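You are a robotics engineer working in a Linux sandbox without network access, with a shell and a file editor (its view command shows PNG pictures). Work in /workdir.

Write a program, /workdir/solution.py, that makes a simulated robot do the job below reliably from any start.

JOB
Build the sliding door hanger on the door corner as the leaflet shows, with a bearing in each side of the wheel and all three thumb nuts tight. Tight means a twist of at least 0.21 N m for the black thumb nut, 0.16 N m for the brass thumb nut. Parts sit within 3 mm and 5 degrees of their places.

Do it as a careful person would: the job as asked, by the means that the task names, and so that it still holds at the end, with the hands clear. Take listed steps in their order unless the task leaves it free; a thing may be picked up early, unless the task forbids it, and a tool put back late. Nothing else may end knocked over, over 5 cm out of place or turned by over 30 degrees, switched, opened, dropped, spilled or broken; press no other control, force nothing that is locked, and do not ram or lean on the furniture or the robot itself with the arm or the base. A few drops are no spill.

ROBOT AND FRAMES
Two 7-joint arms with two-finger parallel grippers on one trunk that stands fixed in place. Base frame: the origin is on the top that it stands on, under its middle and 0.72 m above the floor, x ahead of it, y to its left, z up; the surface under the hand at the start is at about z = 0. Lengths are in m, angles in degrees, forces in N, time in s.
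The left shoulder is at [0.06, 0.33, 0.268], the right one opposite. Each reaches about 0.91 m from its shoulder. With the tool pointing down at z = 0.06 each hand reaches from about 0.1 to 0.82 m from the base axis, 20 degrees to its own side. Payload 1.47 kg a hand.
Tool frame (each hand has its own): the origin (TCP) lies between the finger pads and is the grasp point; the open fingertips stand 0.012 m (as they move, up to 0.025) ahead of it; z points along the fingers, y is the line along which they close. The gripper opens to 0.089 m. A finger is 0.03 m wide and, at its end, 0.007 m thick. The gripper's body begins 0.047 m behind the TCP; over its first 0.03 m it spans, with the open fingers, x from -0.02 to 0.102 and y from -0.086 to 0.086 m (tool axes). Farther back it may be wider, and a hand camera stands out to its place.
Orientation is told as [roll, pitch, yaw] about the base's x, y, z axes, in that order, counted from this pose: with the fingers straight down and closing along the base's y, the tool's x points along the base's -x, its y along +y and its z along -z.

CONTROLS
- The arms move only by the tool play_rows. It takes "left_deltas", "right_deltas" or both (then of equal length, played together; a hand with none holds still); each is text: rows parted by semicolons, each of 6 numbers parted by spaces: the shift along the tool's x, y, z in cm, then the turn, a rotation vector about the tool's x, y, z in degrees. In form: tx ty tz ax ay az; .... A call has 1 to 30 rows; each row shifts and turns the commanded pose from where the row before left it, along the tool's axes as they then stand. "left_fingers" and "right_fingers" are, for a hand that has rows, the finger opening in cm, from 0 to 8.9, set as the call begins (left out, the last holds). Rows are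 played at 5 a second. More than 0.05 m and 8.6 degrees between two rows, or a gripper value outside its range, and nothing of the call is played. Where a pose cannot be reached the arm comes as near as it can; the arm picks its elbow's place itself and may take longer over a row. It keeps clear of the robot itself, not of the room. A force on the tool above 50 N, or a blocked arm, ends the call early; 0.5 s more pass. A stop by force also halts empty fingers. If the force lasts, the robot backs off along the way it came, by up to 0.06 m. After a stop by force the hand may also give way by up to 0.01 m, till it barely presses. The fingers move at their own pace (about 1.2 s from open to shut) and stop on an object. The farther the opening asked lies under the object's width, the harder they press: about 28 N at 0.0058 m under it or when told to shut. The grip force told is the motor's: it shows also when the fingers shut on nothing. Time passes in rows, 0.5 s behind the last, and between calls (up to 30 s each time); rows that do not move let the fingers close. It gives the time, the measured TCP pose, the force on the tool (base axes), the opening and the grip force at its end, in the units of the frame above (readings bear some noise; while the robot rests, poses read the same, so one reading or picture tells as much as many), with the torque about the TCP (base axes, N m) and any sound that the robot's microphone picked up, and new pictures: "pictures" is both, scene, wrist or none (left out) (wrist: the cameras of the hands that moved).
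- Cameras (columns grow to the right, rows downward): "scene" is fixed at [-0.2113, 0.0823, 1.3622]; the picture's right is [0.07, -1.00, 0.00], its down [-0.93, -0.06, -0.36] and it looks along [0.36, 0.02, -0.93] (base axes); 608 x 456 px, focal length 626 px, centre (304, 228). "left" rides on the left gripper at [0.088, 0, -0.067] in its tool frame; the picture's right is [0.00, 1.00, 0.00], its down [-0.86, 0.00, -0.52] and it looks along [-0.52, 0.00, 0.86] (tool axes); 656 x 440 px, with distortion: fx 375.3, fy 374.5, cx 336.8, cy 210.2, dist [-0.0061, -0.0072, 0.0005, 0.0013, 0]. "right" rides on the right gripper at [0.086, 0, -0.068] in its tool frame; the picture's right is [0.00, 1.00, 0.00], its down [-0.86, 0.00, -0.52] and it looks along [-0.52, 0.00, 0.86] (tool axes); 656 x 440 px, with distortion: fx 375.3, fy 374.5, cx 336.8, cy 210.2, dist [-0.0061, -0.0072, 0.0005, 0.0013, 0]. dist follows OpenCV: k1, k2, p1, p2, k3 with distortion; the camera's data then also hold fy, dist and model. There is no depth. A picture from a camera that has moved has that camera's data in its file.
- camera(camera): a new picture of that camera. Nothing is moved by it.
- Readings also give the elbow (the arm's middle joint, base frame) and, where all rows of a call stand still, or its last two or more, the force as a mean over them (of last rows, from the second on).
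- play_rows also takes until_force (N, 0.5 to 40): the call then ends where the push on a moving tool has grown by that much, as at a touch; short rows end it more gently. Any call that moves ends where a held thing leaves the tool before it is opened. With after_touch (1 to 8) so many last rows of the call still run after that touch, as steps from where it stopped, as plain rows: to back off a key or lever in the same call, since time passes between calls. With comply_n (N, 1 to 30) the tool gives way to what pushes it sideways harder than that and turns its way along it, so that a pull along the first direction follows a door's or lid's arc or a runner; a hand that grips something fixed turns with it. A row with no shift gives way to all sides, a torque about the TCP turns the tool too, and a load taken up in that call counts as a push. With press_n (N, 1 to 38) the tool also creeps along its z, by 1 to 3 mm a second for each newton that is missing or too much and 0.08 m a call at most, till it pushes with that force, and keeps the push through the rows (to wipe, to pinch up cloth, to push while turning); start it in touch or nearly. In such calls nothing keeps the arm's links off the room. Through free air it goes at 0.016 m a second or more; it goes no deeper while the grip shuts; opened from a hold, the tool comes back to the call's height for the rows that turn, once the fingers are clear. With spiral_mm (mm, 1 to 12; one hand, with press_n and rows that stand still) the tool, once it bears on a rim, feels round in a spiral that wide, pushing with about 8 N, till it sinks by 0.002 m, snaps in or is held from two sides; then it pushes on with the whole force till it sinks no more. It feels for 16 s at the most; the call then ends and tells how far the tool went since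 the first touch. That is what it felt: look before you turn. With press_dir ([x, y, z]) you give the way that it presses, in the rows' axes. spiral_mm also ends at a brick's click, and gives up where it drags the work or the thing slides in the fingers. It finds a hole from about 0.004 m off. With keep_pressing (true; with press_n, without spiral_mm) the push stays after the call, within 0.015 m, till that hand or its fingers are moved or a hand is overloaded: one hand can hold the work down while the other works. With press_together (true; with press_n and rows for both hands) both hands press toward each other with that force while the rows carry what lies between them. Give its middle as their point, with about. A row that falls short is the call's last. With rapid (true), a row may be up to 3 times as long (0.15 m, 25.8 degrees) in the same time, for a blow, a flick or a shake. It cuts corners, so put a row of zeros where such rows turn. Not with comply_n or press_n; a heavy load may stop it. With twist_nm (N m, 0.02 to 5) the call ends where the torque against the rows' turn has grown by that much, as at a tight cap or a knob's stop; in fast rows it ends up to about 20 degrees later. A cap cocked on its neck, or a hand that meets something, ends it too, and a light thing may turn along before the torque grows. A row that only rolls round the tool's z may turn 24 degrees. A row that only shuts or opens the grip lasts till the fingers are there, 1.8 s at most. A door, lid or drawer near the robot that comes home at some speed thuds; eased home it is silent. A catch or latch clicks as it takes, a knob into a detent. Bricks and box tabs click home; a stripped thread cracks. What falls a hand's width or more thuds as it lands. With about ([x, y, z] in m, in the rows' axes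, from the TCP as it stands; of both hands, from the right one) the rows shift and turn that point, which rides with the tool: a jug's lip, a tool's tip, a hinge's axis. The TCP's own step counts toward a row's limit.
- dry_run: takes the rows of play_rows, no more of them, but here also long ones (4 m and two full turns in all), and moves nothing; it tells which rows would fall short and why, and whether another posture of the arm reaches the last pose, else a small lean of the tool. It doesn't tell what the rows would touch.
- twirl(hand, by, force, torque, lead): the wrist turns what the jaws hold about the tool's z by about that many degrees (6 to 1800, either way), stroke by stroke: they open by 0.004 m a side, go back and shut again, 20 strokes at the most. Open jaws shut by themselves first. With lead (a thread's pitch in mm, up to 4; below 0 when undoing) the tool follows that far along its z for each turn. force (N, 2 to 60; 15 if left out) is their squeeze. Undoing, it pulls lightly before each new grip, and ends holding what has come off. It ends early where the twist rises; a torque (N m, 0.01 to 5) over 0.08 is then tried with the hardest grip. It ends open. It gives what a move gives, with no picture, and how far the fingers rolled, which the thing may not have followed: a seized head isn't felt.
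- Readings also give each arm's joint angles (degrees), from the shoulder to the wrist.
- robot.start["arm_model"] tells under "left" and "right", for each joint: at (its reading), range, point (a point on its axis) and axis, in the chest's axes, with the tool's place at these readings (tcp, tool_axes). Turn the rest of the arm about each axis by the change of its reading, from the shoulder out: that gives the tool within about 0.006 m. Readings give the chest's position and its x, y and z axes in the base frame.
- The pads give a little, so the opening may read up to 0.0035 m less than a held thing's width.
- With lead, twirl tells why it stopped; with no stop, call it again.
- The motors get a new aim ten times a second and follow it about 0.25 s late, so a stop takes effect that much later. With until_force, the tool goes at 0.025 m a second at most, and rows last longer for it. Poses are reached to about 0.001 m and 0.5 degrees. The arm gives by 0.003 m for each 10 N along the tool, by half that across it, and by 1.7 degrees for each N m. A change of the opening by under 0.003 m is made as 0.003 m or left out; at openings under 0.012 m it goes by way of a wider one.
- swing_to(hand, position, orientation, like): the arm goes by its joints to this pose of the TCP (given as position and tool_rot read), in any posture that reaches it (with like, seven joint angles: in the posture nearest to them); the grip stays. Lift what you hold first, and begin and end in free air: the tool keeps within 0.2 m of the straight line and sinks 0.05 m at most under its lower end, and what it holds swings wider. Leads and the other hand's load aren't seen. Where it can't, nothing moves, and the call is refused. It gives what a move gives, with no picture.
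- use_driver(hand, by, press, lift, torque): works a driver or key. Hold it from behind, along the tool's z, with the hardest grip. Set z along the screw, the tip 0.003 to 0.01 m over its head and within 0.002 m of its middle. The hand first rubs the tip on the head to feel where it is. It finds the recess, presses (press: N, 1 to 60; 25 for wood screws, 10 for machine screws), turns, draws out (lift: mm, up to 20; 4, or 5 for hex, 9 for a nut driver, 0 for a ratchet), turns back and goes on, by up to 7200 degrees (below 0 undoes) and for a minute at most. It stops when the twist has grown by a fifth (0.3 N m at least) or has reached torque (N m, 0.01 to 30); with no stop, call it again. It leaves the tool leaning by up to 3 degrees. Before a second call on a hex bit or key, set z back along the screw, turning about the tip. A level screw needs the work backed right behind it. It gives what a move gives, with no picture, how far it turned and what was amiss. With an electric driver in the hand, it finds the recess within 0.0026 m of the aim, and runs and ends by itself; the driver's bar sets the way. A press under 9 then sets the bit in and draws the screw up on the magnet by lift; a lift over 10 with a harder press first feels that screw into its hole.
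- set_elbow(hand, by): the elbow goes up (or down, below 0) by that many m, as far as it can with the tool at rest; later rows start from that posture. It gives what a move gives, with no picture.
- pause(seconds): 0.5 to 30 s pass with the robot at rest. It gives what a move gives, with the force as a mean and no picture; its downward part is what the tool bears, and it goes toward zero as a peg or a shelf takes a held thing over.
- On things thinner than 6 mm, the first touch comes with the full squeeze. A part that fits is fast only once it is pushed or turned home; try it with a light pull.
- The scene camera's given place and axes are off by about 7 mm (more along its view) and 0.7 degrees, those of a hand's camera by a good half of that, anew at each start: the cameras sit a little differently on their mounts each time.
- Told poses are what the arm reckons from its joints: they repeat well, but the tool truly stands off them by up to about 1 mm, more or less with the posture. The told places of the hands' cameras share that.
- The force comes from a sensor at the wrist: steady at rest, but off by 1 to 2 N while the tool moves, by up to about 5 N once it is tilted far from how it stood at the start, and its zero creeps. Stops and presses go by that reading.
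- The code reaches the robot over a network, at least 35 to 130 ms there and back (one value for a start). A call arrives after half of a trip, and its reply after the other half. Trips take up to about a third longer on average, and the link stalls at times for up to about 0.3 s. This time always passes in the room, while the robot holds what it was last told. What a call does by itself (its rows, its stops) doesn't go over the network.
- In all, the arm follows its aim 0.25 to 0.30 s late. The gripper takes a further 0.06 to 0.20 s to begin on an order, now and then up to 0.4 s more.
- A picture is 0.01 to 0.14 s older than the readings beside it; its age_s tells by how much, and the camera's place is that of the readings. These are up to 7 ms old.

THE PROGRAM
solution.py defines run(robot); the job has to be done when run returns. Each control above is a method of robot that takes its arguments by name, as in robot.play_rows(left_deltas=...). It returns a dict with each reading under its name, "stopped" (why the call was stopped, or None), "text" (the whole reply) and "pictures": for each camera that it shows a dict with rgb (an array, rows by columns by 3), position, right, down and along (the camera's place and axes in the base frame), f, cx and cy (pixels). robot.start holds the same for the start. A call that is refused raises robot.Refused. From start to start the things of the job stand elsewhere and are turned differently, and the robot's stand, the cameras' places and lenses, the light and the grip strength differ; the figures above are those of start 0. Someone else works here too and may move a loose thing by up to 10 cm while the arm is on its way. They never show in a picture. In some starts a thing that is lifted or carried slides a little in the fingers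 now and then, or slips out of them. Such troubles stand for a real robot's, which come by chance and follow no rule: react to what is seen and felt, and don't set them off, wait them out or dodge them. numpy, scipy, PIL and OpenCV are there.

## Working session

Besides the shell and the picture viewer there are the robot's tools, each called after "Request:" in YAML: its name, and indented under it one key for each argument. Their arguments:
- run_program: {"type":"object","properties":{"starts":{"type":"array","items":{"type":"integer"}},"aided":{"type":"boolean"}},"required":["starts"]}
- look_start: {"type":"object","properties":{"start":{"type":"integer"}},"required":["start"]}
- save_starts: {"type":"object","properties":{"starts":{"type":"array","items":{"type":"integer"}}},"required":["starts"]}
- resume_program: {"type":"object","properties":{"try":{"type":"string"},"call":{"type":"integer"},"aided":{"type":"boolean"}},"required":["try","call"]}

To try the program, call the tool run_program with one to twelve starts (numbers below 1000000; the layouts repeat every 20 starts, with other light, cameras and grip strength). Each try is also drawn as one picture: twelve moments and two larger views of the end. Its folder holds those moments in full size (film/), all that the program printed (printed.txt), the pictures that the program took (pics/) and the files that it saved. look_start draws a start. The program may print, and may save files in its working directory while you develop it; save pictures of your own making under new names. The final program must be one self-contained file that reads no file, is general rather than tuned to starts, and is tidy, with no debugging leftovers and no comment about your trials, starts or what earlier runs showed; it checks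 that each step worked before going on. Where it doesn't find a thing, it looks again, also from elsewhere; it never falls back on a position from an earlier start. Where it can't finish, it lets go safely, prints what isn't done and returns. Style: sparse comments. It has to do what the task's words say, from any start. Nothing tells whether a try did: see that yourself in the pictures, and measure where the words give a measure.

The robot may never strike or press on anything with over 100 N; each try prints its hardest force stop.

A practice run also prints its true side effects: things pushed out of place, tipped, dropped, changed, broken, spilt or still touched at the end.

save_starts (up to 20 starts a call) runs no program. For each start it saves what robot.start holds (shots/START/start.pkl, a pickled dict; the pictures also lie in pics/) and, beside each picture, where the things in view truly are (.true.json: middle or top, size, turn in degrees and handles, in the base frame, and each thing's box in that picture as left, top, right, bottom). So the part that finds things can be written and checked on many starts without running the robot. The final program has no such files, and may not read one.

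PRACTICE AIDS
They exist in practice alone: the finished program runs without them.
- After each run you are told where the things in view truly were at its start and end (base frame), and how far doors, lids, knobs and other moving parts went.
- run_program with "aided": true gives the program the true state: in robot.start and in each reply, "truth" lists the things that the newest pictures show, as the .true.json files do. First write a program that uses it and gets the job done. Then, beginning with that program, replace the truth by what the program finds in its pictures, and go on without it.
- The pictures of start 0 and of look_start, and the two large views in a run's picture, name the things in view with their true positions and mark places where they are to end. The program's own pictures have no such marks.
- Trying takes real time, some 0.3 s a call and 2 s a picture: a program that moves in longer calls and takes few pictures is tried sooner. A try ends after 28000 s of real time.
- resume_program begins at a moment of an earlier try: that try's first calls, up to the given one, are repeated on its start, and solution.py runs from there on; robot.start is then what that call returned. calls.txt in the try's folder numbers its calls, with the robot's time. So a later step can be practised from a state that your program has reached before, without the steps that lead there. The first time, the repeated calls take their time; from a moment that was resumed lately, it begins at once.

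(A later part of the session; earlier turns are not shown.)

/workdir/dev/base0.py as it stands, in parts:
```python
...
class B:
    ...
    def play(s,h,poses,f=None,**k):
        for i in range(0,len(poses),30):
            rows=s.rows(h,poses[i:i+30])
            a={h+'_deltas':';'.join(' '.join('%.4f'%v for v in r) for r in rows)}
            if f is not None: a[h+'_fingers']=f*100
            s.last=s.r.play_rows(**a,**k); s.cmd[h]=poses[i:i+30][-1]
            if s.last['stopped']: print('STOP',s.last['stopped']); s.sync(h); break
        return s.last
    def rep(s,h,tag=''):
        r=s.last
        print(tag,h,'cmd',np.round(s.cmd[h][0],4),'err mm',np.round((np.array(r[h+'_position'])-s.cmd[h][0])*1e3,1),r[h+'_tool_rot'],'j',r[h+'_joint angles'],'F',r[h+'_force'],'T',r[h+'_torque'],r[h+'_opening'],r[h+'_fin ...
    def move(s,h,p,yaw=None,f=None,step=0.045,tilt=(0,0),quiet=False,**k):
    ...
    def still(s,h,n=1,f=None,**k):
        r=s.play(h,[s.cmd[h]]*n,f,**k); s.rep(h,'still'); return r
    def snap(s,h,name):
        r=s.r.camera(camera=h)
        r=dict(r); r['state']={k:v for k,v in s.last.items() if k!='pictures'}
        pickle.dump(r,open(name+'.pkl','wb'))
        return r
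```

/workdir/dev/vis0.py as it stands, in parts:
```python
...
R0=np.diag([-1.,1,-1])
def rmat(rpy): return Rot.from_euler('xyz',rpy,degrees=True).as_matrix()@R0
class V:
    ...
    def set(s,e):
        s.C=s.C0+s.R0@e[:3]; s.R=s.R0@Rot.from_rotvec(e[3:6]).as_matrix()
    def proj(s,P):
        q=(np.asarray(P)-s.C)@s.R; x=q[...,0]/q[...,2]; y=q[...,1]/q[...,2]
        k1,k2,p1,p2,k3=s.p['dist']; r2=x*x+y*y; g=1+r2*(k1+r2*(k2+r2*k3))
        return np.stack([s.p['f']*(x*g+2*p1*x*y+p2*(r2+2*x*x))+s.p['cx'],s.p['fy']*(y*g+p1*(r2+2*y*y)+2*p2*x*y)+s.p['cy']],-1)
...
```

View /workdir/tmp/a.png

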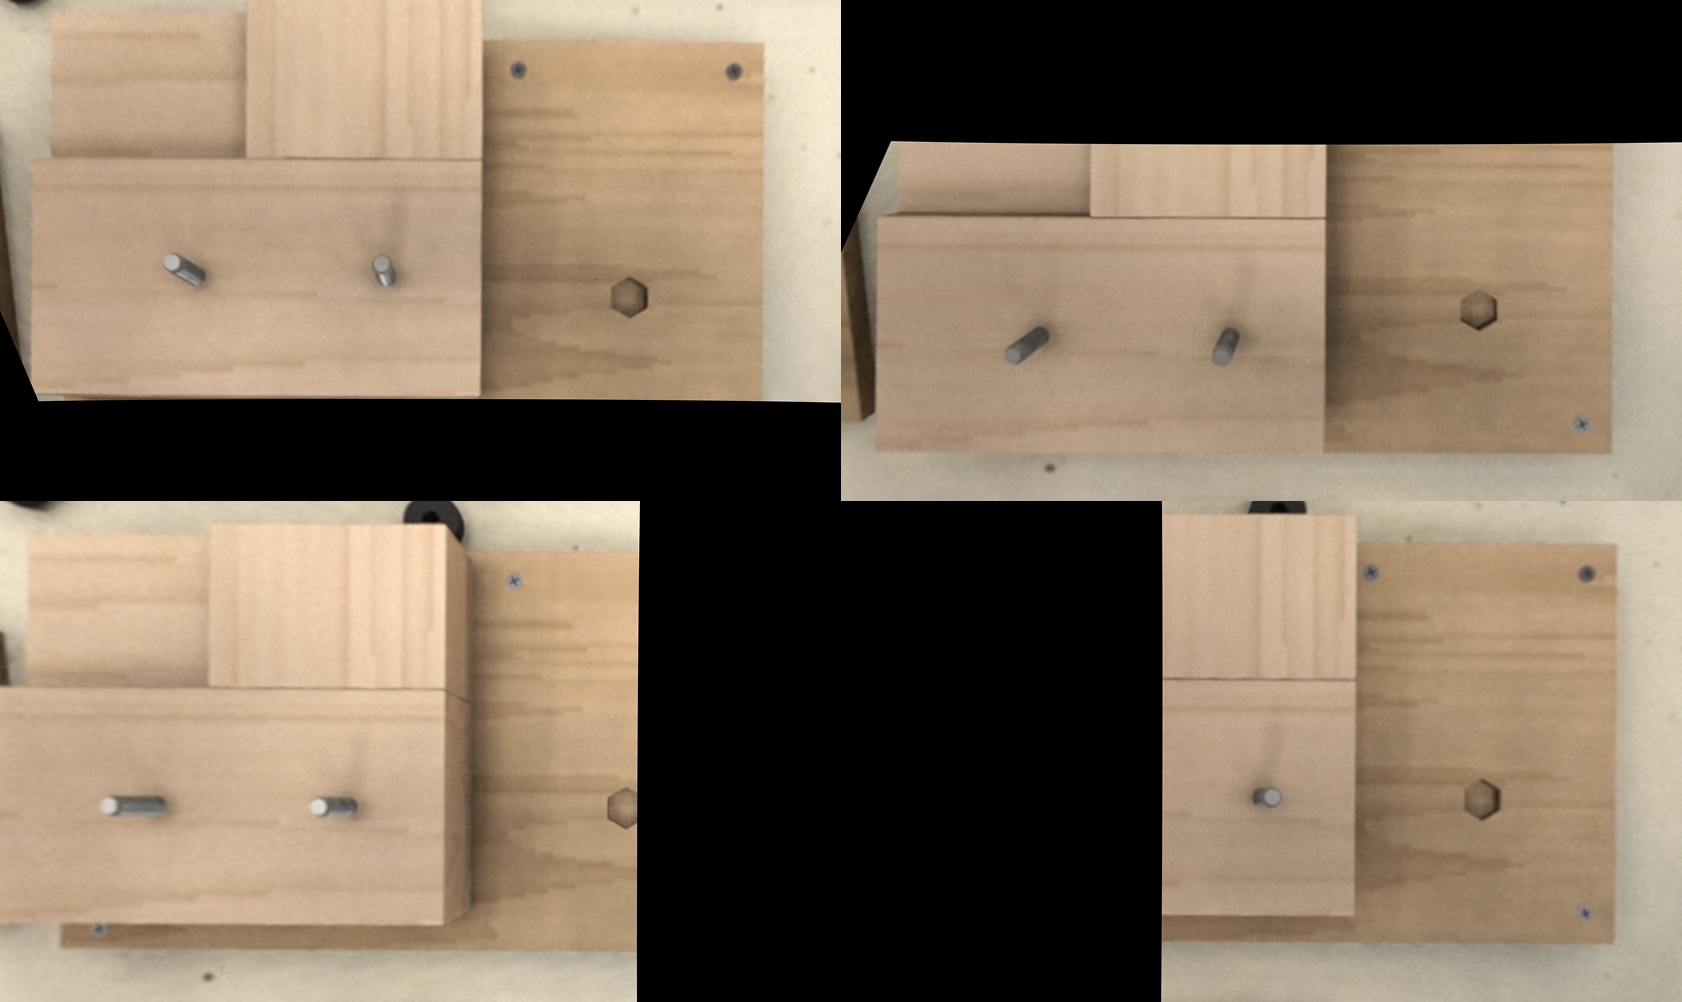

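```bash
cd /workdir; cat > dev/geo.py <<'EOF'
import sys; sys.path.insert(0,'dev')
from vis0 import *
mode=sys.argv[1]
vs=[V('runs/004_start0/cal%02d.pkl'%i) for i in range(18)]
cs=[];Rs=[]
for v in vs:
    Rt=rmat(v.state['right_tool_rot']); cs.append(Rt.T@(v.C0-v.state['right_position'])); Rs.append(Rt.T@v.R0)
cm=np.mean(cs,0); Rm=Rot.from_matrix(Rs).mean().as_matrix()
for v in vs:
    Rt=rmat(v.state['right_tool_rot'])
    if mode=='show': print(np.round((v.C0-v.state['right_position']-Rt@cm)*1e3,2), np.round(np.degrees(Rot.from_matrix(v.R0@(Rt@Rm).T).as_rotvec()),2))
    if mode=='tool': v.C0=v.state['right_position']+Rt@cm; v.R0=Rt@Rm
    v.img=cv2.GaussianBlur(v.rgb.astype(np.float32),(0,0),0.7)
names=dict(x=0.4015,y=0.0235,a=0,zb=0.018,bu0=-0.065,bu1=0.285,bv0=-0.072,bv1=0.128,hexr=0.009,zd=0.05,du0=0.075,du1=0.275,dv0=-0.05,dv1=0.05,dv2=0.125,du2=0.175,
  s1u=-0.05,s1v=-0.057,s2u=-0.05,s2v=0.113,s3u=0.057,s3v=0.113,s4u=0.267,s4v=-0.06,sr=0.004,t1=0.115,t2=0.195,tv1=0,tv2=0,zs=0.075,rs=0.004)
keys=list(names); x0=np.r_[np.zeros(6),list(names.values())]
def seg(a,b,n): 
    t=np.linspace(0.05,0.95,n)[:,None]; a=np.array(a);b=np.array(b); return a+(b-a)*t, np.tile((b-a)/np.linalg.norm(b-a),(n,1))
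def circ(c,r,n):
    t=np.arange(n)*2*np.pi/n; return np.array(c)+r*np.c_[np.cos(t),np.sin(t),0*t], np.c_[-np.sin(t),np.cos(t),0*t]
def model(x,which):
    g=dict(zip(keys,x[6:])); g=type('G',(),g); L=[]
    for u,v in ((g.s1u,g.s1v),(g.s2u,g.s2v),(g.s3u,g.s3v),(g.s4u,g.s4v)): L.append(circ((u,v,g.zb),g.sr,12))
    t=np.radians(np.arange(7)*60+30); H=np.c_[np.cos(t),np.sin(t),0*t]*g.hexr/np.cos(np.pi/6)+[0,0,g.zb]
    for i in range(6): L.append(seg(H[i]*.85+H[i+1]*.15,H[i]*.15+H[i+1]*.85,4))
    L+= [seg((g.bu0,g.bv0,g.zb),(g.bu0,g.bv1,g.zb),20),seg((g.bu0,g.bv1,g.zb),(0.05,g.bv1,g.zb),12),seg((g.bu0,g.bv0,g.zb),(g.bu1,g.bv0,g.zb),25),seg((g.bu1,g.bv0,g.zb),(g.bu1,-0.05,g.zb),5)]
    L+= [seg((g.du0,g.dv0,g.zd),(g.du0,g.dv2,g.zd),20),seg((g.du0,g.dv0,g.zd),(g.du1,g.dv0,g.zd),20),seg((g.du1,g.dv0,g.zd),(g.du1,g.dv1,g.zd),10),seg((g.du0,g.dv2,g.zd),(g.du2,g.dv2,g.zd),10),seg((g.du2,g.dv1,g.zd),(g.du2,g.dv2,g.zd),10),seg((g.du2,g.dv1,g.zd),(g.du1,g.dv1,g.zd),10)]
    L+= [circ((g.t1,g.tv1,g.zs),g.rs,12),circ((g.t2,g.tv2,g.zs),g.rs,12)]
    P=np.vstack([l[0] for l in L]);T=np.vstack([l[1] for l in L])
    M=np.array([[np.sin(-g.a),np.cos(g.a),0],[np.cos(g.a),np.sin(g.a),0],[0,0,1]]) # u->+y, v->+x
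    return P@M+[g.x,g.y,0],T@M
def search(v,P,T,reach):
    uv=v.proj(P); t=v.proj(P+1e-4*T)-uv; t/=np.linalg.norm(t,axis=1,keepdims=True); n=t[:,::-1]*[1,-1]
    s=np.arange(-reach-1,reach+1.01,0.5); prof=0
    for o in (-1,0,1):
        q=(uv[:,None]+n[:,None]*s[None,:,None]+o*t[:,None]).astype(np.float32)
        prof=prof+cv2.remap(v.img,q[...,0],q[...,1],cv2.INTER_LINEAR)/3
    g=np.linalg.norm(prof[:,2:]-prof[:,:-2],axis=2); s=s[1:-1]
    k=np.argmax((g*np.exp(-(s/reach)**2/2))[:,1:-1],1)+1; i=np.arange(len(P))
    a,b,c=g[i,k-1],g[i,k],g[i,k+1]; d=np.clip(0.5*(a-c)/np.minimum(a-2*b+c,-1e-6),-1,1)
    ok=(b>4)&(b>=a)&(b>=c)&(uv[:,0]>8)&(uv[:,0]<648)&(uv[:,1]>8)&(uv[:,1]<432)&(prof.min(1).max(1)>45)&((P-v.C)@v.R[:,2]>0.03)
    return uv+n*(s[k]+0.5*d)[:,None],n,ok
x=x0.copy()
for reach in (14,10,7,5,4,3,2,2):
    P,T=model(x,0); obs=[]
    for v in vs: v.set(x[:6]); obs.append(search(v,P,T,reach))
    def res(x):
        P,T=model(x,0); out=[]
        for v,(q,n,ok) in zip(vs,obs): v.set(x[:6]); out.append(((v.proj(P[ok])-q[ok])*n[ok]).sum(1))
        return np.concatenate(out+[(x[6:]-x0[6:])*(300 if reach>6 else 30)])
    r=least_squares(res,x,loss='cauchy',f_scale=reach/4,x_scale=1e-3,max_nfev=15); x=r.x
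    print(reach,np.median(np.abs(r.fun)),np.round(x[:3]*1e3,2),np.round(np.degrees(x[3:6]),3))
print({k:round(float(v*1e3),2) for k,v in zip(keys,x[6:])})
P,T=model(x,0); ims=[]
for v in vs:
    v.set(x[:6]); im=cv2.resize(v.rgb,None,fx=1.4,fy=1.4,interpolation=cv2.INTER_CUBIC)
    for q in (v.proj(P)+.5)*1.4-.5:
        if abs(q).max()<5000: cv2.circle(im,(int(q[0]*16),int(q[1]*16)),16,(255,0,0),-1,cv2.LINE_AA,4)
    ims.append(im)
cv2.imwrite('tmp/a.png',np.vstack([np.hstack([ims[9],ims[2]]),np.hstack([ims[12],ims[15]])])[...,::-1])
EOF
python3 dev/geo.py tool; python3 dev/geo.py show
```

```text
14 0.9287555880898295 [-2.02 -2.75  3.7 ] [ 0.328  0.053 -0.227]
10 0.3106771553845332 [-2.29 -3.94  5.08] [ 0.166  0.1   -0.336]
7 0.2942495888346365 [-2.31 -4.33  5.55] [ 0.131  0.106 -0.345]
5 0.268532486424241 [-2.32 -5.77  8.01] [ 0.135  0.106 -0.346]
4 0.2563194153425503 [-2.29 -7.37 10.65] [ 0.128  0.101 -0.346]
3 0.21910700168457903 [-2.3  -6.12  8.58] [ 0.125  0.102 -0.348]
2 0.172419074432826 [-2.31 -5.69  7.81] [ 0.119  0.104 -0.347]
2 0.16944518885165616 [-2.29 -5.01  6.65] [ 0.117  0.101 -0.35 ]
{'x': 399.89, 'y': 25.06, 'a': 0.53, 'zb': 16.6, 'bu0': -64.97, 'bu1': 274.99, 'bv0': -69.85, 'bv1': 125.01, 'hexr': 8.89, 'zd': 51.22, 'du0': 75.16, 'du1': 264.69, 'dv0': -49.78, 'dv1': 49.56, 'dv2': 119.54, 'du2': 174.69, 's1u': -50.63, 's1v': -55.4, 's2u': -50.85, 's2v': 113.12, 's3u': 52.44, 's3v': 109.66, 's4u': 256.96, 's4v': -56.63, 'sr': 1.33, 't1': 114.93, 't2': 194.99, 'tv1': 0.04, 'tv2': 0.09, 'zs': 71.17, 'rs': 3.96}
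[-0.24 -0.21 -0.16] [0.06 0.04 0.03]
[-0.3   0.01 -0.06] [0.08 0.07 0.01]
[-0.36  0.13  0.04] [ 0.07  0.04 -0.02]
[-0.26  0.08 -0.16] [0.1  0.07 0.03]
[-0.42  0.26  0.09] [-0.02  0.05 -0.04]
[-0.45  0.02 -0.11] [ 0.09  0.07 -0.03]
[-0.27  0.16  0.04] [0.04 0.04 0.01]
[-0.24  0.16  0.19] [ 0.07  0.03 -0.04]
[-0.35  0.08  0.24] [ 0.09  0.03 -0.04]
[-0.54  0.37  0.04] [ 0.03  0.02 -0.05]
[-0.54 -0.18  0.04] [ 0.05 -0.    0.05]
[-0.21 -0.06  0.04] [ 0.09  0.06 -0.01]
[-0.49  0.46  0.04] [0.02 0.01 0.05]
[-0.46  0.16  0.04] [ 0.07  0.02 -0.03]
[-0.32 -0.1  -0.16] [0.05 0.08 0.03]
[-0.42  0.2  -0.16] [0.06 0.05 0.04]
[-0.61  0.2   0.04] [0.06 0.05 0.05]
[-0.34  0.42 -0.06] [ 0.07  0.01 -0.03]
14 1.0777719536387025 [-2.05 -1.94  2.24] [ 0.412  0.066 -0.264]
10 0.3210052426580509 [-2.44 -4.18  5.4 ] [ 0.181  0.138 -0.333]
7 0.28744770529969355 [-2.45 -4.6   5.92] [ 0.136  0.139 -0.327]
5 0.26085801368134176 [ -2.47 -10.68  15.91] [ 0.12   0.145 -0.333]
4 0.2513270716476321 [ -2.43 -12.03  18.12] [ 0.115  0.135 -0.333]
3 0.21421088633820934 [ -2.46 -12.46  18.86] [ 0.114  0.146 -0.334]
2 0.17072481698260317 [ -2.47 -11.47  17.19] [ 0.107  0.146 -0.333]
2 0.17093536170094664 [ -2.47 -10.75  15.98] [ 0.107  0.147 -0.332]
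{'x': 399.35, 'y': 25.41, 'a': 0.3, 'zb': 5.51, 'bu0': -65.01, 'bu1': 274.85, 'bv0': -69.9, 'bv1': 125.04, 'hexr': 8.9, 'zd': 40.25, 'du0': 75.13, 'du1': 264.86, 'dv0': -49.78, 'dv1': 49.74, 'dv2': 119.51, 'du2': 174.75, 's1u': -50.51, 's1v': -55.34, 's2u': -50.87, 's2v': 113.04, 's3u': 52.55, 's3v': 111.49, 's4u': 256.8, 's4v': -56.91, 'sr': 1.19, 't1': 115.47, 't2': 194.37, 'tv1': 0.27, 'tv2': 1.13, 'zs': 56.6, 'rs': 3.63}
```

View /workdir/tmp/a.png

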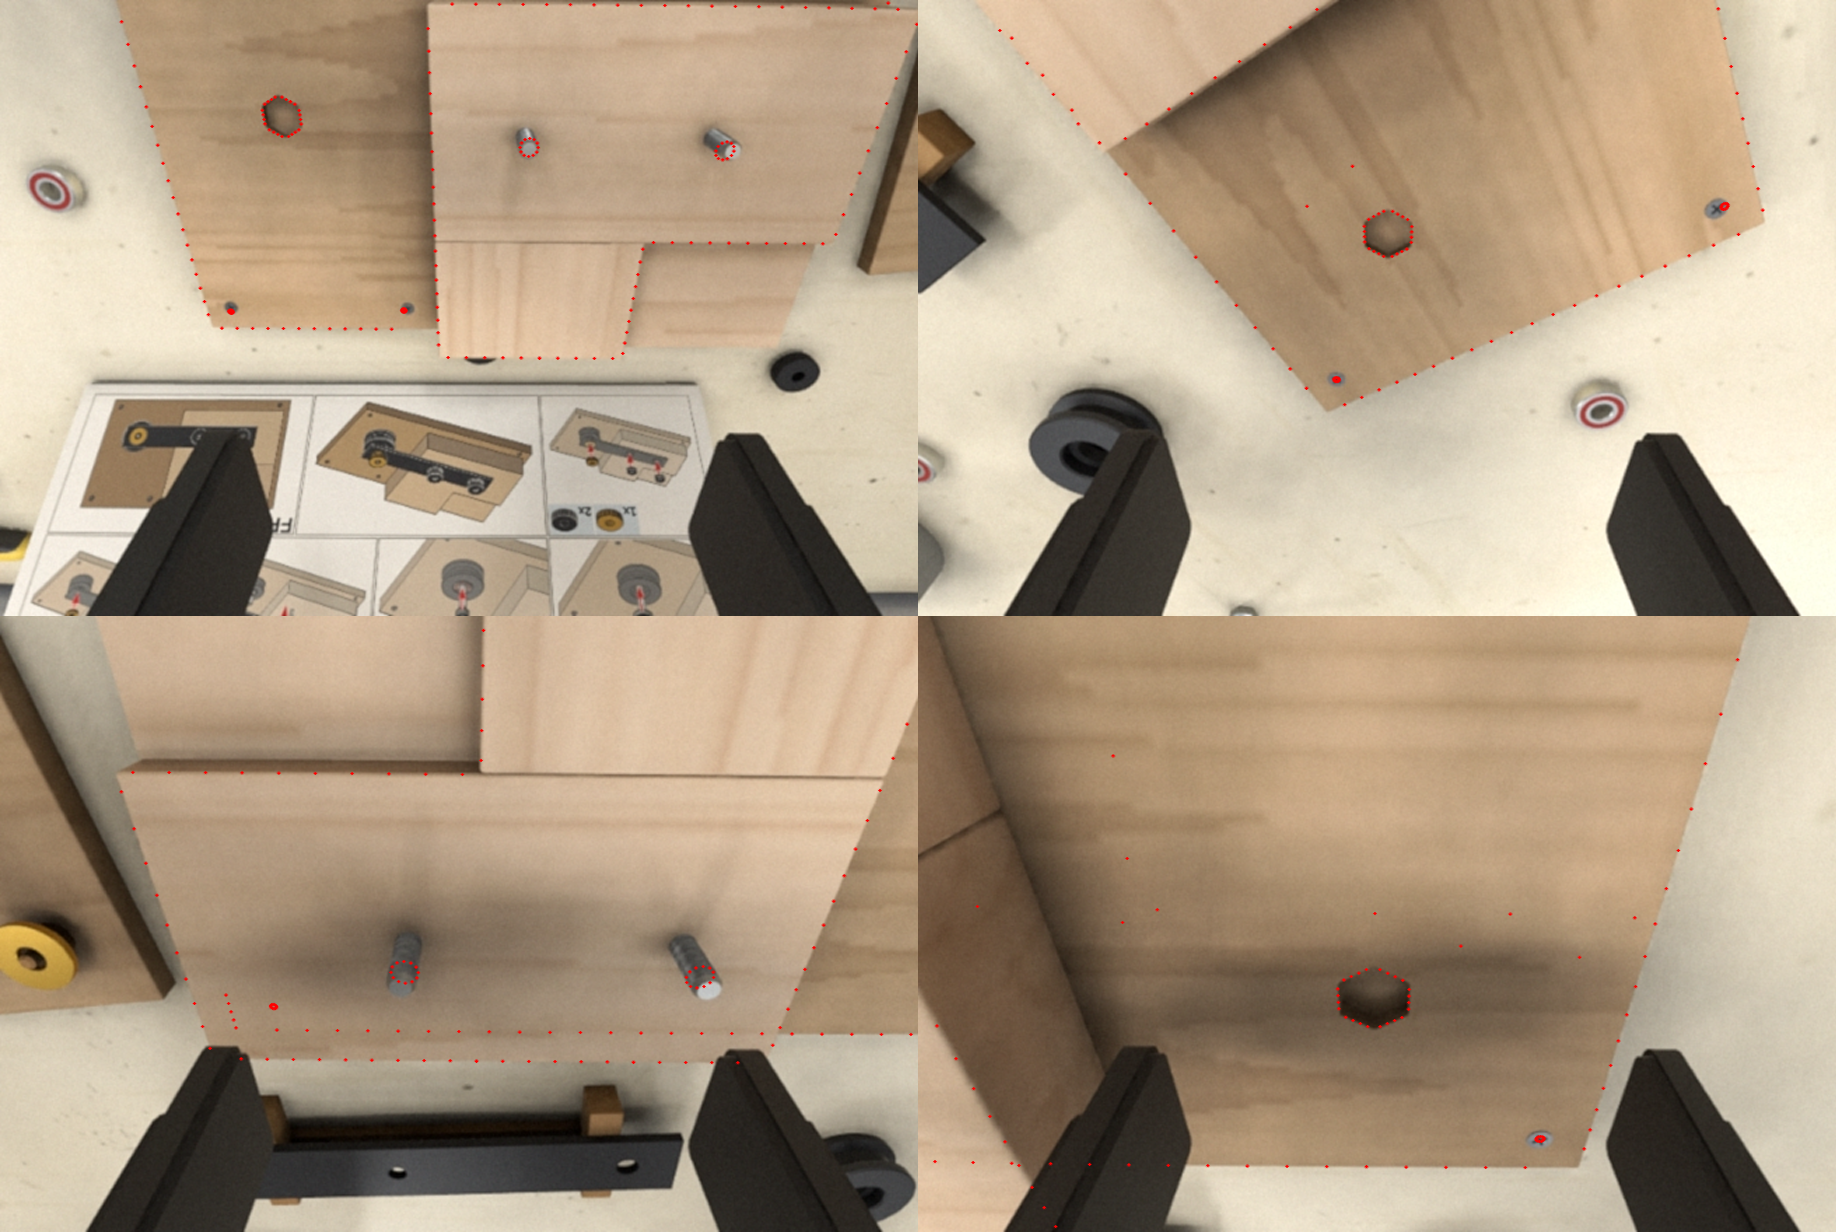

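```bash
cd /workdir; cat >> dev/base0.py <<'EOF'
    def fine(s,h,p,yaw=None):
        s.move(h,p,yaw,quiet=True)
        for i in range(3):
            e=np.array(p)-s.last[h+'_position']
            if np.abs(e[:2]).max()<0.00025: break
            s.move(h,s.cmd[h][0]+e*[1,1,0],quiet=True)
        print('fine',i,np.round((np.array(s.last[h+'_position'])-p)*1e3,1),s.last[h+'_tool_rot'])
    def truth(s,name,h=None):
        if h: t=s.r.camera(camera=h)['truth']
        else: t=s.last['truth']
        o=[(x['centre'],x['yaw'],x['tilt'],x['foot_top_z']) for x in t if x['name']==name]
        print('TRUTH',name,o); return o
    def down(s,h,z,F=3,step=0.001,**k):
        p=s.cmd[h][0].copy(); p[2]=z
        r=s.move(h,p,step=step,until_force=F,**k); s.txt(); return r
    def txt(s):
        print('   TXT',[l for l in s.last['text'].split('\n') if not l.startswith(('left_','right_','chest','clock','right joints','left joints','stopped in row','truth'))])
    def pick(s,h,xy,ztip,w,yaw,name,zs=0.12):
        s.move(h,(xy[0],xy[1],zs),yaw,f=min(0.089,w+0.02),quiet=True)
        z=ztip+tip(w)
        s.move(h,(xy[0],xy[1],z+0.035),quiet=True); s.snap(h,name+'_pre')
        s.fine(h,(xy[0],xy[1],z+0.02))
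        s.move(h,(xy[0],xy[1],z),step=0.005)
        s.still(h,2,f=max(0,w-0.008)); s.txt()
        s.move(h,(xy[0],xy[1],zs),step=0.02); s.snap(h,name+'_held')
def tip(w): return np.interp(w,[0,0.012,0.026,0.035,0.05,0.07,0.089],[0.0245,0.0252,0.0251,0.0247,0.0228,0.0186,0.0123])
EOF
sed -i "s/print('STOP',s.last\['stopped'\])/print('STOP',s.last['stopped'][:110])/" dev/base0.py
cat dev/base0.py > solution.py; cat >> solution.py <<'EOF'
def run(robot):
    b=B(robot); h='right'
    PX,PY=0.3999,0.0251
    b.move(h,(PX,PY-0.03,0.12),-120,f=0.012)
    b.move(h,(PX,PY-0.03,0.055),quiet=True); b.down(h,0.03)
    b.move(h,(PX,PY,0.12),quiet=True)
    b.move(h,(PX,PY+0.155,0.12),quiet=True); b.move(h,(PX,PY+0.155,0.09),quiet=True); b.down(h,0.065)
    b.move(h,(PX,PY+0.155,0.13),quiet=True)
    b.move(h,(PX,PY+0.115,0.13),f=0.0,quiet=True); b.move(h,(PX,PY+0.115,0.11),quiet=True); b.down(h,0.085)
    b.move(h,(PX,PY+0.115,0.14),quiet=True)
    b.pick(h,(0.165,-0.184),0.030,0.010,-105,'bolt',zs=0.13)
    b.truth('axle bolt')
    b.move(h,(PX,PY,0.13),-120); b.fine(h,(PX,PY,0.085)); b.snap(h,'bolt_over'); b.truth('axle bolt',h)
    b.down(h,0.062,F=4); b.truth('axle bolt',h); b.snap(h,'bolt_in')
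    b.still(h,2,f=0.03)
    b.move(h,(PX,PY,0.13)); b.truth('axle bolt',h); b.snap(h,'bolt_done')
    b.pick(h,(0.442,-0.113),0.002,0.026,-120,'b1',zs=0.13); b.truth('ball bearing',h)
    b.move(h,(PX,PY,0.13),-120); b.fine(h,(PX,PY,0.11)); b.snap(h,'b1_over'); b.truth('ball bearing',h)
    b.down(h,0.085,F=4); b.truth('ball bearing',h); b.truth('axle bolt',h)
EOF
```

```text
(no output)
```

Request:
run_program:
  starts: [0]
  aided: true

```text
start 0: the program ran to its end; ended at 68 s after 54 calls; force stops 0; side effects: none; picture: runs/005_start0/film.png
truly, at the start (base frame, m): axle bolt middle [0.165, -0.184, 0.03], turned -15.0 degrees; ball bearing middle [0.442, -0.113, 0.004], turned 141.0 degrees; ball bearing middle [0.102, 0.029, 0.004], turned 156.0 degrees; grooved wheel middle [0.212, -0.007, 0.011], turned -65.0 degrees; steel spacer middle [0.443, -0.228, 0.005], turned -43.0 degrees; hanger strap middle [0.238, 0.22, 0.021], turned -87.0 degrees; black washer middle [0.357, 0.483, 0.024], turned -83.0 degrees; black washer middle [0.364, 0.424, 0.024], turned -83.0 degrees; brass washer middle [0.372, 0.364, 0.024], turned -83.0 degrees; black thumb nut middle [0.565, 0.332, 0.006], turned -42.0 degrees; black thumb nut middle [0.543, 0.123, 0.006], turned 76.0 degrees; brass thumb nut middle [0.417, 0.397, 0.018], turned -73.0 degrees; leaflet middle [0.677, 0.063, 0.133], turned -90.0 degrees; washer board middle [0.404, 0.429, 0.014], turned -83.0 degrees; tape measure middle [0.73, 0.6, 0.033], turned -101.0 degrees
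truly, at the end (base frame, m): axle bolt middle [0.4, 0.025, 0.044], turned -30.0 degrees; ball bearing middle [0.5, -0.14, 0.004], turned 139.0 degrees; ball bearing middle [0.102, 0.029, 0.004], turned 156.0 degrees; grooved wheel middle [0.212, -0.007, 0.011], turned -65.0 degrees; steel spacer middle [0.443, -0.228, 0.005], turned -43.0 degrees; hanger strap middle [0.238, 0.22, 0.021], turned -87.0 degrees; black washer middle [0.357, 0.483, 0.024], turned -83.0 degrees; black washer middle [0.364, 0.424, 0.024], turned -83.0 degrees; brass washer middle [0.372, 0.364, 0.024], turned -83.0 degrees; black thumb nut middle [0.565, 0.332, 0.006], turned -42.0 degrees; black thumb nut middle [0.543, 0.123, 0.006], turned 76.0 degrees; brass thumb nut middle [0.417, 0.397, 0.018], turned -73.0 degrees; strap rest middle [0.238, 0.22, 0.009], turned -87.0 degrees; leaflet middle [0.677, 0.063, 0.133], turned -90.0 degrees; washer board middle [0.404, 0.429, 0.014], turned -83.0 degrees; tape measure middle [0.73, 0.6, 0.033], turned -101.0 degrees
1, -0.1, -119.9] j [155.3, -66.1, -86.7, 115.0, -66.9, 83.0, 29.4] F [0.1, -0.2, -0.7] T [0.02, 0.01, 0.0] 0.0096 18.7 t 39.7
fine 2 [-0.4 -0.1  0.5] [0.2, -0.1, -119.9]
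TRUTH axle bolt [([0.4, 0.025, 0.061], -30.0, 0, [0.031, 0.091])]
STOP stopped in row 17 (right hand): the force on the tool changed by as much as was asked; the commanded pose now 
 right cmd [0.3999 0.0252 0.0708] err mm [0. 0. 0.] [0.1, -0.2, -119.9] j [156.8, -68.4, -94.1, 116.9, -72.2, 77.2, 30.7] F [-0.3, -0.4, -0.7] T [0.0, 0.0, 0.0] 0.0096 18.4 t 47.1
   TXT []
TRUTH axle bolt [([0.4, 0.025, 0.046], -30.0, 0, [0.016, 0.077])]
still right cmd [0.3999 0.0252 0.0708] err mm [0.  0.  0.1] [0.1, -0.2, -119.9] j [156.8, -68.4, -94.1, 116.9, -72.2, 77.2, 30.7] F [0.3, 0.0, 0.2] T [-0.01, 0.04, 0.0] 0.0296 0.1 t 48.6
 right cmd [0.3999 0.0251 0.13  ] err mm [-0.2 -0.6  0.4] [0.2, 0.1, -119.9] j [155.0, -64.3, -87.6, 115.2, -65.8, 81.4, 28.9] F [0.0, -0.1, -0.4] T [0.0, 0.0, 0.01] 0.0296 0.0 t 49.6
TRUTH axle bolt [([0.4, 0.025, 0.044], -30.0, 0, [0.013, 0.074])]
fine 0 [-0.2  0.1 -0.3] [0.2, 0.1, -119.8]
 right cmd [ 0.442  -0.113   0.0271] err mm [-0.2 -0.2  0.4] [0.2, 0.1, -119.9] j [132.6, -72.5, -95.8, 128.8, -79.8, 74.6, 19.0] F [0.1, -0.3, -0.1] T [0.03, 0.02, 0.01] 0.0455 0.1 t 54.7
still right cmd [ 0.442  -0.113   0.0271] err mm [-0.2 -0.3  0.4] [0.2, 0.1, -120.4] j [132.6, -72.4, -95.8, 128.8, -79.8, 74.6, 19.5] F [0.1, -0.2, -0.2] T [0.02, 0.02, 0.01] 0.0177 0.1 t 56.1
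   TXT []
 right cmd [ 0.442 -0.113  0.13 ] err mm [-0.3 -0.2  0.3] [0.2, 0.2, -120.4] j [129.5, -67.9, -81.5, 126.3, -67.5, 83.5, 16.6] F [0.3, 0.1, -0.3] T [-0.02, 0.04, 0.0] 0.0177 0.1 t 57.9
TRUTH ball bearing [([0.5, -0.14, 0.004], 139.0, 0, [0.0, 0.008]), ([0.102, 0.029, 0.004], 156.0, 0, [0.0, 0.008])]
 right cmd [0.3999 0.0251 0.13  ] err mm [ 0.5 -0.5  1.1] [0.2, 0.0, -120.1] j [155.2, -64.6, -87.4, 114.9, -65.9, 81.9, 29.1] F [0.5, -0.3, 0.0] T [0.04, 0.06, 0.0] 0.0177 0.1 t 59.4
fine 2 [-0.5  0.4  0.9] [0.1, 0.2, -120.0]
TRUTH ball bearing [([0.5, -0.14, 0.004], 139.0, 0, [0.0, 0.008]), ([0.102, 0.029, 0.004], 156.0, 0, [0.0, 0.008])]
 right cmd [0.3996 0.0262 0.085 ] err mm [ 0.4 -0.2  1.1] [0.1, 0.2, -120.0] j [156.3, -66.5, -92.9, 116.8, -70.1, 77.1, 30.3] F [0.1, -0.2, 0.0] T [0.02, 0.0, 0.0] 0.0177 0.0 t 68.4
   TXT []
TRUTH ball bearing [([0.5, -0.14, 0.004], 139.0, 0, [0.0, 0.008]), ([0.102, 0.029, 0.004], 156.0, 0, [0.0, 0.008])]
TRUTH axle bolt [([0.4, 0.025, 0.044], -30.0, 0, [0.013, 0.074])]
```

```bash
cd /workdir; cat > dev/last.sh <<'EOF'
#!/bin/bash
d=$(ls -d /workdir/runs/* | tail -1); echo $d; sed -E 's/ j \[[^]]*\]//; s/err mm//' $d/printed.txt | cut -c1-${1:-240}
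EOF
chmod +x dev/last.sh; dev/last.sh
```

```text
/workdir/runs/005_start0
 right cmd [ 0.3999 -0.0049  0.12  ]  [0.5 0.3 0.7] [0.2, -0.1, -120.0] F [0.3, 0.2, 0.1] T [-0.02, 0.05, 0.01] 0.0119 0.0 t 3.6
STOP stopped in row 15 (right hand): the force on the tool changed by as much as was asked; the commanded pose now 
 right cmd [ 0.4003 -0.0053  0.0431]  [0. 0. 0.] [0.2, 0.0, -119.9] F [0.1, -0.1, 0.4] T [0.04, 0.01, 0.01] 0.0119 0.1 t 9.0
   TXT []
STOP stopped in row 15 (right hand): the force on the tool changed by as much as was asked; the commanded pose now 
 right cmd [0.4005 0.1805 0.078 ]  [0. 0. 0.] [-0.1, 0.0, -119.9] F [0.2, -0.1, 0.5] T [-0.01, 0.03, 0.0] 0.0119 0.0 t 16.8
   TXT []
STOP stopped in row 15 (right hand): the force on the tool changed by as much as was asked; the commanded pose now 
 right cmd [0.3995 0.1405 0.0984]  [0. 0. 0.] [-0.2, 0.0, -119.9] F [-0.3, -0.6, 0.7] T [0.01, -0.01, 0.01] 0.0 22.9 t 23.5
   TXT []
fine 1 [ 0.1 -0.2 -0.1] [0.1, -0.2, -105.2]
 right cmd [ 0.165  -0.184   0.0551]  [-0.7 -0.1 -0.1] [0.1, -0.2, -105.2] F [0.2, 0.1, -0.2] T [-0.02, 0.03, 0.01] 0.0299 0.0 t 33.6
still right cmd [ 0.165  -0.184   0.0551]  [-0.6 -0.1 -0.3] [0.1, -0.2, -105.2] F [0.2, -0.3, 0.0] T [0.03, 0.03, 0.01] 0.0096 18.6 t 35.4
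   TXT []
 right cmd [ 0.165 -0.184  0.13 ]  [-1.1 -0.2 -0.3] [0.1, -0.1, -105.2] F [-0.1, 0.3, -0.4] T [-0.04, -0.03, 0.0] 0.0096 18.1 t 36.8
TRUTH axle bolt [([0.164, -0.184, 0.105], -15.0, 0, [0.075, 0.136])]
 right cmd [0.3999 0.0251 0.13  ]  [-0.8 -0.8  0.4] [0.1, -0.1, -119.9] F [0.1, -0.2, -0.7] T [0.02, 0.01, 0.0] 0.0096 18.7 t 39.7
fine 2 [-0.4 -0.1  0.5] [0.2, -0.1, -119.9]
TRUTH axle bolt [([0.4, 0.025, 0.061], -30.0, 0, [0.031, 0.091])]
STOP stopped in row 17 (right hand): the force on the tool changed by as much as was asked; the commanded pose now 
 right cmd [0.3999 0.0252 0.0708]  [0. 0. 0.] [0.1, -0.2, -119.9] F [-0.3, -0.4, -0.7] T [0.0, 0.0, 0.0] 0.0096 18.4 t 47.1
   TXT []
TRUTH axle bolt [([0.4, 0.025, 0.046], -30.0, 0, [0.016, 0.077])]
still right cmd [0.3999 0.0252 0.0708]  [0.  0.  0.1] [0.1, -0.2, -119.9] F [0.3, 0.0, 0.2] T [-0.01, 0.04, 0.0] 0.0296 0.1 t 48.6
 right cmd [0.3999 0.0251 0.13  ]  [-0.2 -0.6  0.4] [0.2, 0.1, -119.9] F [0.0, -0.1, -0.4] T [0.0, 0.0, 0.01] 0.0296 0.0 t 49.6
TRUTH axle bolt [([0.4, 0.025, 0.044], -30.0, 0, [0.013, 0.074])]
fine 0 [-0.2  0.1 -0.3] [0.2, 0.1, -119.8]
 right cmd [ 0.442  -0.113   0.0271]  [-0.2 -0.2  0.4] [0.2, 0.1, -119.9] F [0.1, -0.3, -0.1] T [0.03, 0.02, 0.01] 0.0455 0.1 t 54.7
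still right cmd [ 0.442  -0.113   0.0271]  [-0.2 -0.3  0.4] [0.2, 0.1, -120.4] F [0.1, -0.2, -0.2] T [0.02, 0.02, 0.01] 0.0177 0.1 t 56.1
   TXT []
 right cmd [ 0.442 -0.113  0.13 ]  [-0.3 -0.2  0.3] [0.2, 0.2, -120.4] F [0.3, 0.1, -0.3] T [-0.02, 0.04, 0.0] 0.0177 0.1 t 57.9
TRUTH ball bearing [([0.5, -0.14, 0.004], 139.0, 0, [0.0, 0.008]), ([0.102, 0.029, 0.004], 156.0, 0, [0.0, 0.008])]
 right cmd [0.3999 0.0251 0.13  ]  [ 0.5 -0.5  1.1] [0.2, 0.0, -120.1] F [0.5, -0.3, 0.0] T [0.04, 0.06, 0.0] 0.0177 0.1 t 59.4
fine 2 [-0.5  0.4  0.9] [0.1, 0.2, -120.0]
TRUTH ball bearing [([0.5, -0.14, 0.004], 139.0, 0, [0.0, 0.008]), ([0.102, 0.029, 0.004], 156.0, 0, [0.0, 0.008])]
 right cmd [0.3996 0.0262 0.085 ]  [ 0.4 -0.2  1.1] [0.1, 0.2, -120.0] F [0.1, -0.2, 0.0] T [0.02, 0.0, 0.0] 0.0177 0.0 t 68.4
   TXT []
TRUTH ball bearing [([0.5, -0.14, 0.004], 139.0, 0, [0.0, 0.008]), ([0.102, 0.029, 0.004], 156.0, 0, [0.0, 0.008])]
TRUTH axle bolt [([0.4, 0.025, 0.044], -30.0, 0, [0.013, 0.074])]
```

```bash
cd /workdir; python3 - <<'EOF'
import pickle,glob
for n in ['bolt_done','b1_pre']:
    r=pickle.load(open('runs/005_start0/%s.pkl'%n,'rb')); print(n,r['state']['clock'],[x['centre'] for x in r['truth'] if x['name']=='ball bearing'])
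EOF
cat dev/base0.py > solution.py; cat >> solution.py <<'EOF'
def run(robot):
    b=B(robot); h='right'
    p=np.array((0.3999,0.0251,0.12))
    b.move(h,p,-120)
    def seq(name,steps,n=1):
        out=[]
        for d in steps:
            q,R=b.cmd[h]; d=np.array(d)*1e-3
            b.play(h,[(q+d*(i+1)/n,R) for i in range(n)])
            out.append('(%.1f %.1f %.1f|%.1f %.1f %.1f)'%(*((np.array(b.last[h+'_position'])-b.cmd[h][0])*1e3),*(np.array(b.last[h+'_tool_rot'])-[0,0,-120])))
        print(name,' '.join(out))
    seq('+x',[(0.2,0,0)]*10); seq('-x',[(-0.2,0,0)]*10)
    seq('+y',[(0,0.2,0)]*10); seq('-y',[(0,-0.2,0)]*10)
    seq('-z',[(0,0,-1)]*12); seq('+z',[(0,0,1)]*12)
    seq('-z5',[(0,0,-5)]*8,2); seq('+z5',[(0,0,5)]*8,2)
    seq('-z5',[(0,0,-5)]*8,2); seq('+z5',[(0,0,5)]*8,2)
    seq('0',[(0,0,0)]*6)
    b.move(h,(0.3,-0.1,0.12))
    seq('+x',[(0.2,0,0)]*10); seq('-z5',[(0,0,-5)]*8,2)
    seq('-z',[(0,0,-1)]*12)
    b.move(h,(0.2,-0.2,0.15)); print(b.last['right_joint angles'],b.last['right_elbow'])
    b.move(h,(0.165,-0.184,0.1)); print(b.last['right_joint angles'],b.last['right_elbow'])
    b.move(h,(0.4,0,0.15)); print(b.last['right_joint angles'],b.last['right_elbow'])
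    b.last=robot.set_elbow(hand=h,by=0.3); b.txt(); b.rep(h); print(b.last['right_joint angles'],b.last['right_elbow'])
    b.last=robot.swing_to(hand=h,position=[0.4,0,0.15],orientation=[0,0,-120],like=[44,9,0,120,0,50,-15]); b.txt(); b.rep(h); print(b.last['right_joint angles'],b.last['right_elbow'])
    b.still(h)
EOF
```

```text
bolt_done 49.6 [[0.442, -0.113, 0.004], [0.102, 0.029, 0.004]]
b1_pre 52.2 [[0.488, -0.135, 0.004], [0.102, 0.029, 0.004]]
```

Request:
run_program:
  starts: [0]

```text
start 0: the program ran to its end; ended at 128 s after 140 calls; force stops 0; side effects: none; picture: runs/006_start0/film.png
truly, at the start (base frame, m): axle bolt middle [0.165, -0.184, 0.03], turned -15.0 degrees; ball bearing middle [0.442, -0.113, 0.004], turned 141.0 degrees; ball bearing middle [0.102, 0.029, 0.004], turned 156.0 degrees; grooved wheel middle [0.212, -0.007, 0.011], turned -65.0 degrees; steel spacer middle [0.443, -0.228, 0.005], turned -43.0 degrees; hanger strap middle [0.238, 0.22, 0.021], turned -87.0 degrees; black washer middle [0.357, 0.483, 0.024], turned -83.0 degrees; black washer middle [0.364, 0.424, 0.024], turned -83.0 degrees; brass washer middle [0.372, 0.364, 0.024], turned -83.0 degrees; black thumb nut middle [0.565, 0.332, 0.006], turned -42.0 degrees; black thumb nut middle [0.543, 0.123, 0.006], turned 76.0 degrees; brass thumb nut middle [0.417, 0.397, 0.018], turned -73.0 degrees; leaflet middle [0.677, 0.063, 0.133], turned -90.0 degrees; washer board middle [0.404, 0.429, 0.014], turned -83.0 degrees; tape measure middle [0.73, 0.6, 0.033], turned -101.0 degrees
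truly, at the end (base frame, m): axle bolt middle [0.165, -0.184, 0.03], turned -15.0 degrees; ball bearing middle [0.442, -0.113, 0.004], turned 141.0 degrees; ball bearing middle [0.102, 0.029, 0.004], turned 156.0 degrees; grooved wheel middle [0.212, -0.007, 0.011], turned -65.0 degrees; steel spacer middle [0.443, -0.228, 0.005], turned -43.0 degrees; hanger strap middle [0.238, 0.22, 0.021], turned -87.0 degrees; black washer middle [0.357, 0.483, 0.024], turned -83.0 degrees; black washer middle [0.364, 0.424, 0.024], turned -83.0 degrees; brass washer middle [0.372, 0.364, 0.024], turned -83.0 degrees; black thumb nut middle [0.565, 0.332, 0.006], turned -42.0 degrees; black thumb nut middle [0.543, 0.123, 0.006], turned 76.0 degrees; brass thumb nut middle [0.417, 0.397, 0.018], turned -73.0 degrees; leaflet middle [0.677, 0.063, 0.133], turned -90.0 degrees; strap rest middle [0.238, 0.22, 0.009], turned -87.0 degrees; washer board middle [0.404, 0.429, 0.014], turned -83.0 degrees; tape measure middle [0.73, 0.6, 0.033], turned -101.0 degrees
m [-0.1 -0.5  0.6] [0.2, 0.0, -119.8] j [36.0, -17.1, 8.0, 153.7, 3.1, 43.3, -18.8] F [0.0, -0.1, -0.1] T [0.0, -0.01, -0.01] 0.0887 0.1 t 94.1
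+x (0.0 -0.1 0.6|0.2 -0.1 0.2) (-0.2 -0.1 0.6|0.2 -0.1 0.2) (-0.4 -0.1 0.6|0.2 -0.1 0.2) (0.5 0.0 0.7|0.2 -0.1 0.2) (0.2 0.1 0.7|0.2 -0.1 0.2) (0.0 0.1 0.7|0.2 -0.1 0.2) (-0.2 0.1 0.7|0.2 -0.1 0.2) (0.4 0.0 0.5|0.2 -0.1 0.2) (0.1 0.0 0.6|0.2 -0.1 0.2) (-0.1 0.0 0.6|0.2 -0.1 0.2)
-z5 (0.0 0.1 0.8|0.2 -0.1 0.2) (-0.1 -0.4 -0.1|0.2 -0.1 0.2) (-0.1 -0.3 0.6|0.2 -0.1 0.2) (0.0 -0.2 0.1|0.2 -0.1 0.2) (0.1 -0.2 0.6|0.2 -0.1 0.2) (0.1 -0.2 0.3|0.2 -0.1 0.2) (0.3 -0.1 0.3|0.2 -0.1 0.2) (0.3 -0.1 0.6|0.2 -0.1 0.2)
-z (0.3 -0.1 0.5|0.2 -0.1 0.2) (0.3 -0.2 0.3|0.2 -0.1 0.2) (0.0 -0.2 0.0|0.2 -0.1 0.2) (0.0 -0.4 0.0|0.2 -0.1 0.2) (0.1 -0.4 1.1|0.2 -0.1 0.2) (0.2 -0.5 1.1|0.2 -0.1 0.2) (0.1 -0.4 0.9|0.2 -0.1 0.2) (-0.1 -0.4 1.0|0.2 -0.1 0.2) (-0.2 -0.4 0.6|0.2 -0.1 0.2) (-0.1 -0.5 0.7|0.2 -0.1 0.2) (-0.1 -0.5 0.4|0.2 -0.1 0.2) (0.1 -0.5 0.4|0.2 -0.1 0.2)
 right cmd [ 0.2  -0.2   0.15] err mm [ 0.  -0.1 -0.3] [0.3, 0.3, -119.7] j [39.9, -61.7, 3.4, 173.8, 3.0, 67.6, -19.9] F [-0.2, -0.9, 0.0] T [0.1, -0.02, 0.01] 0.0887 0.0 t 121.4
[39.9, -61.7, 3.4, 173.8, 3.0, 67.6, -19.9] [-0.1209, -0.4771, 0.4532]
 right cmd [ 0.165 -0.184  0.1  ] err mm [0.4 0.  0.6] [0.4, -0.2, -119.8] j [40.8, -62.1, 20.7, 180.9, 20.3, 61.4, -19.6] F [0.0, -0.3, -0.2] T [0.03, -0.02, 0.01] 0.0887 0.0 t 122.5
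[40.8, -62.1, 20.7, 180.9, 20.3, 61.4, -19.6] [-0.131, -0.47, 0.4479]
 right cmd [0.4  0.   0.15] err mm [ 0.5 -0.1 -0.4] [0.2, -0.2, -119.8] j [20.6, 6.9, 24.1, 122.9, -3.9, 51.0, -13.2] F [0.1, -0.5, 0.2] T [0.07, 0.0, 0.0] 0.0887 0.0 t 124.6
[20.6, 6.9, 24.1, 122.9, -3.9, 51.0, -13.2] [0.13, -0.281, 0.553]
   TXT ['right hand out of reach, approached as far as the arm can: row 1']
 right cmd [0.4  0.   0.15] err mm [ 0.  -0.3 -0.4] [0.2, -0.1, -119.8] j [20.6, 6.7, 24.2, 123.1, -3.8, 50.8, -13.2] F [-0.1, -0.4, 0.0] T [0.06, -0.01, 0.0] 0.0887 0.0 t 125.5
[20.6, 6.7, 24.2, 123.1, -3.8, 50.8, -13.2] [0.129, -0.281, 0.5531]
   TXT []
 right cmd [0.4  0.   0.15] err mm [ 0.1 -0.2 -0.3] [0.2, -0.1, -119.8] j [42.0, 6.2, 2.2, 123.1, -0.6, 50.8, -15.6] F [0.0, -0.1, 0.3] T [0.01, 0.01, -0.01] 0.0887 0.1 t 126.8
[42.0, 6.2, 2.2, 123.1, -0.6, 50.8, -15.6] [0.1211, -0.273, 0.554]
still right cmd [0.4  0.   0.15] err mm [ 0.1 -0.2 -0.4] [0.2, -0.1, -119.8] j [41.9, 6.2, 2.4, 123.1, -0.6, 50.8, -15.6] F [0.2, -0.3, -0.2] T [0.02, 0.02, 0.0] 0.0887 0.1 t 127.6
```

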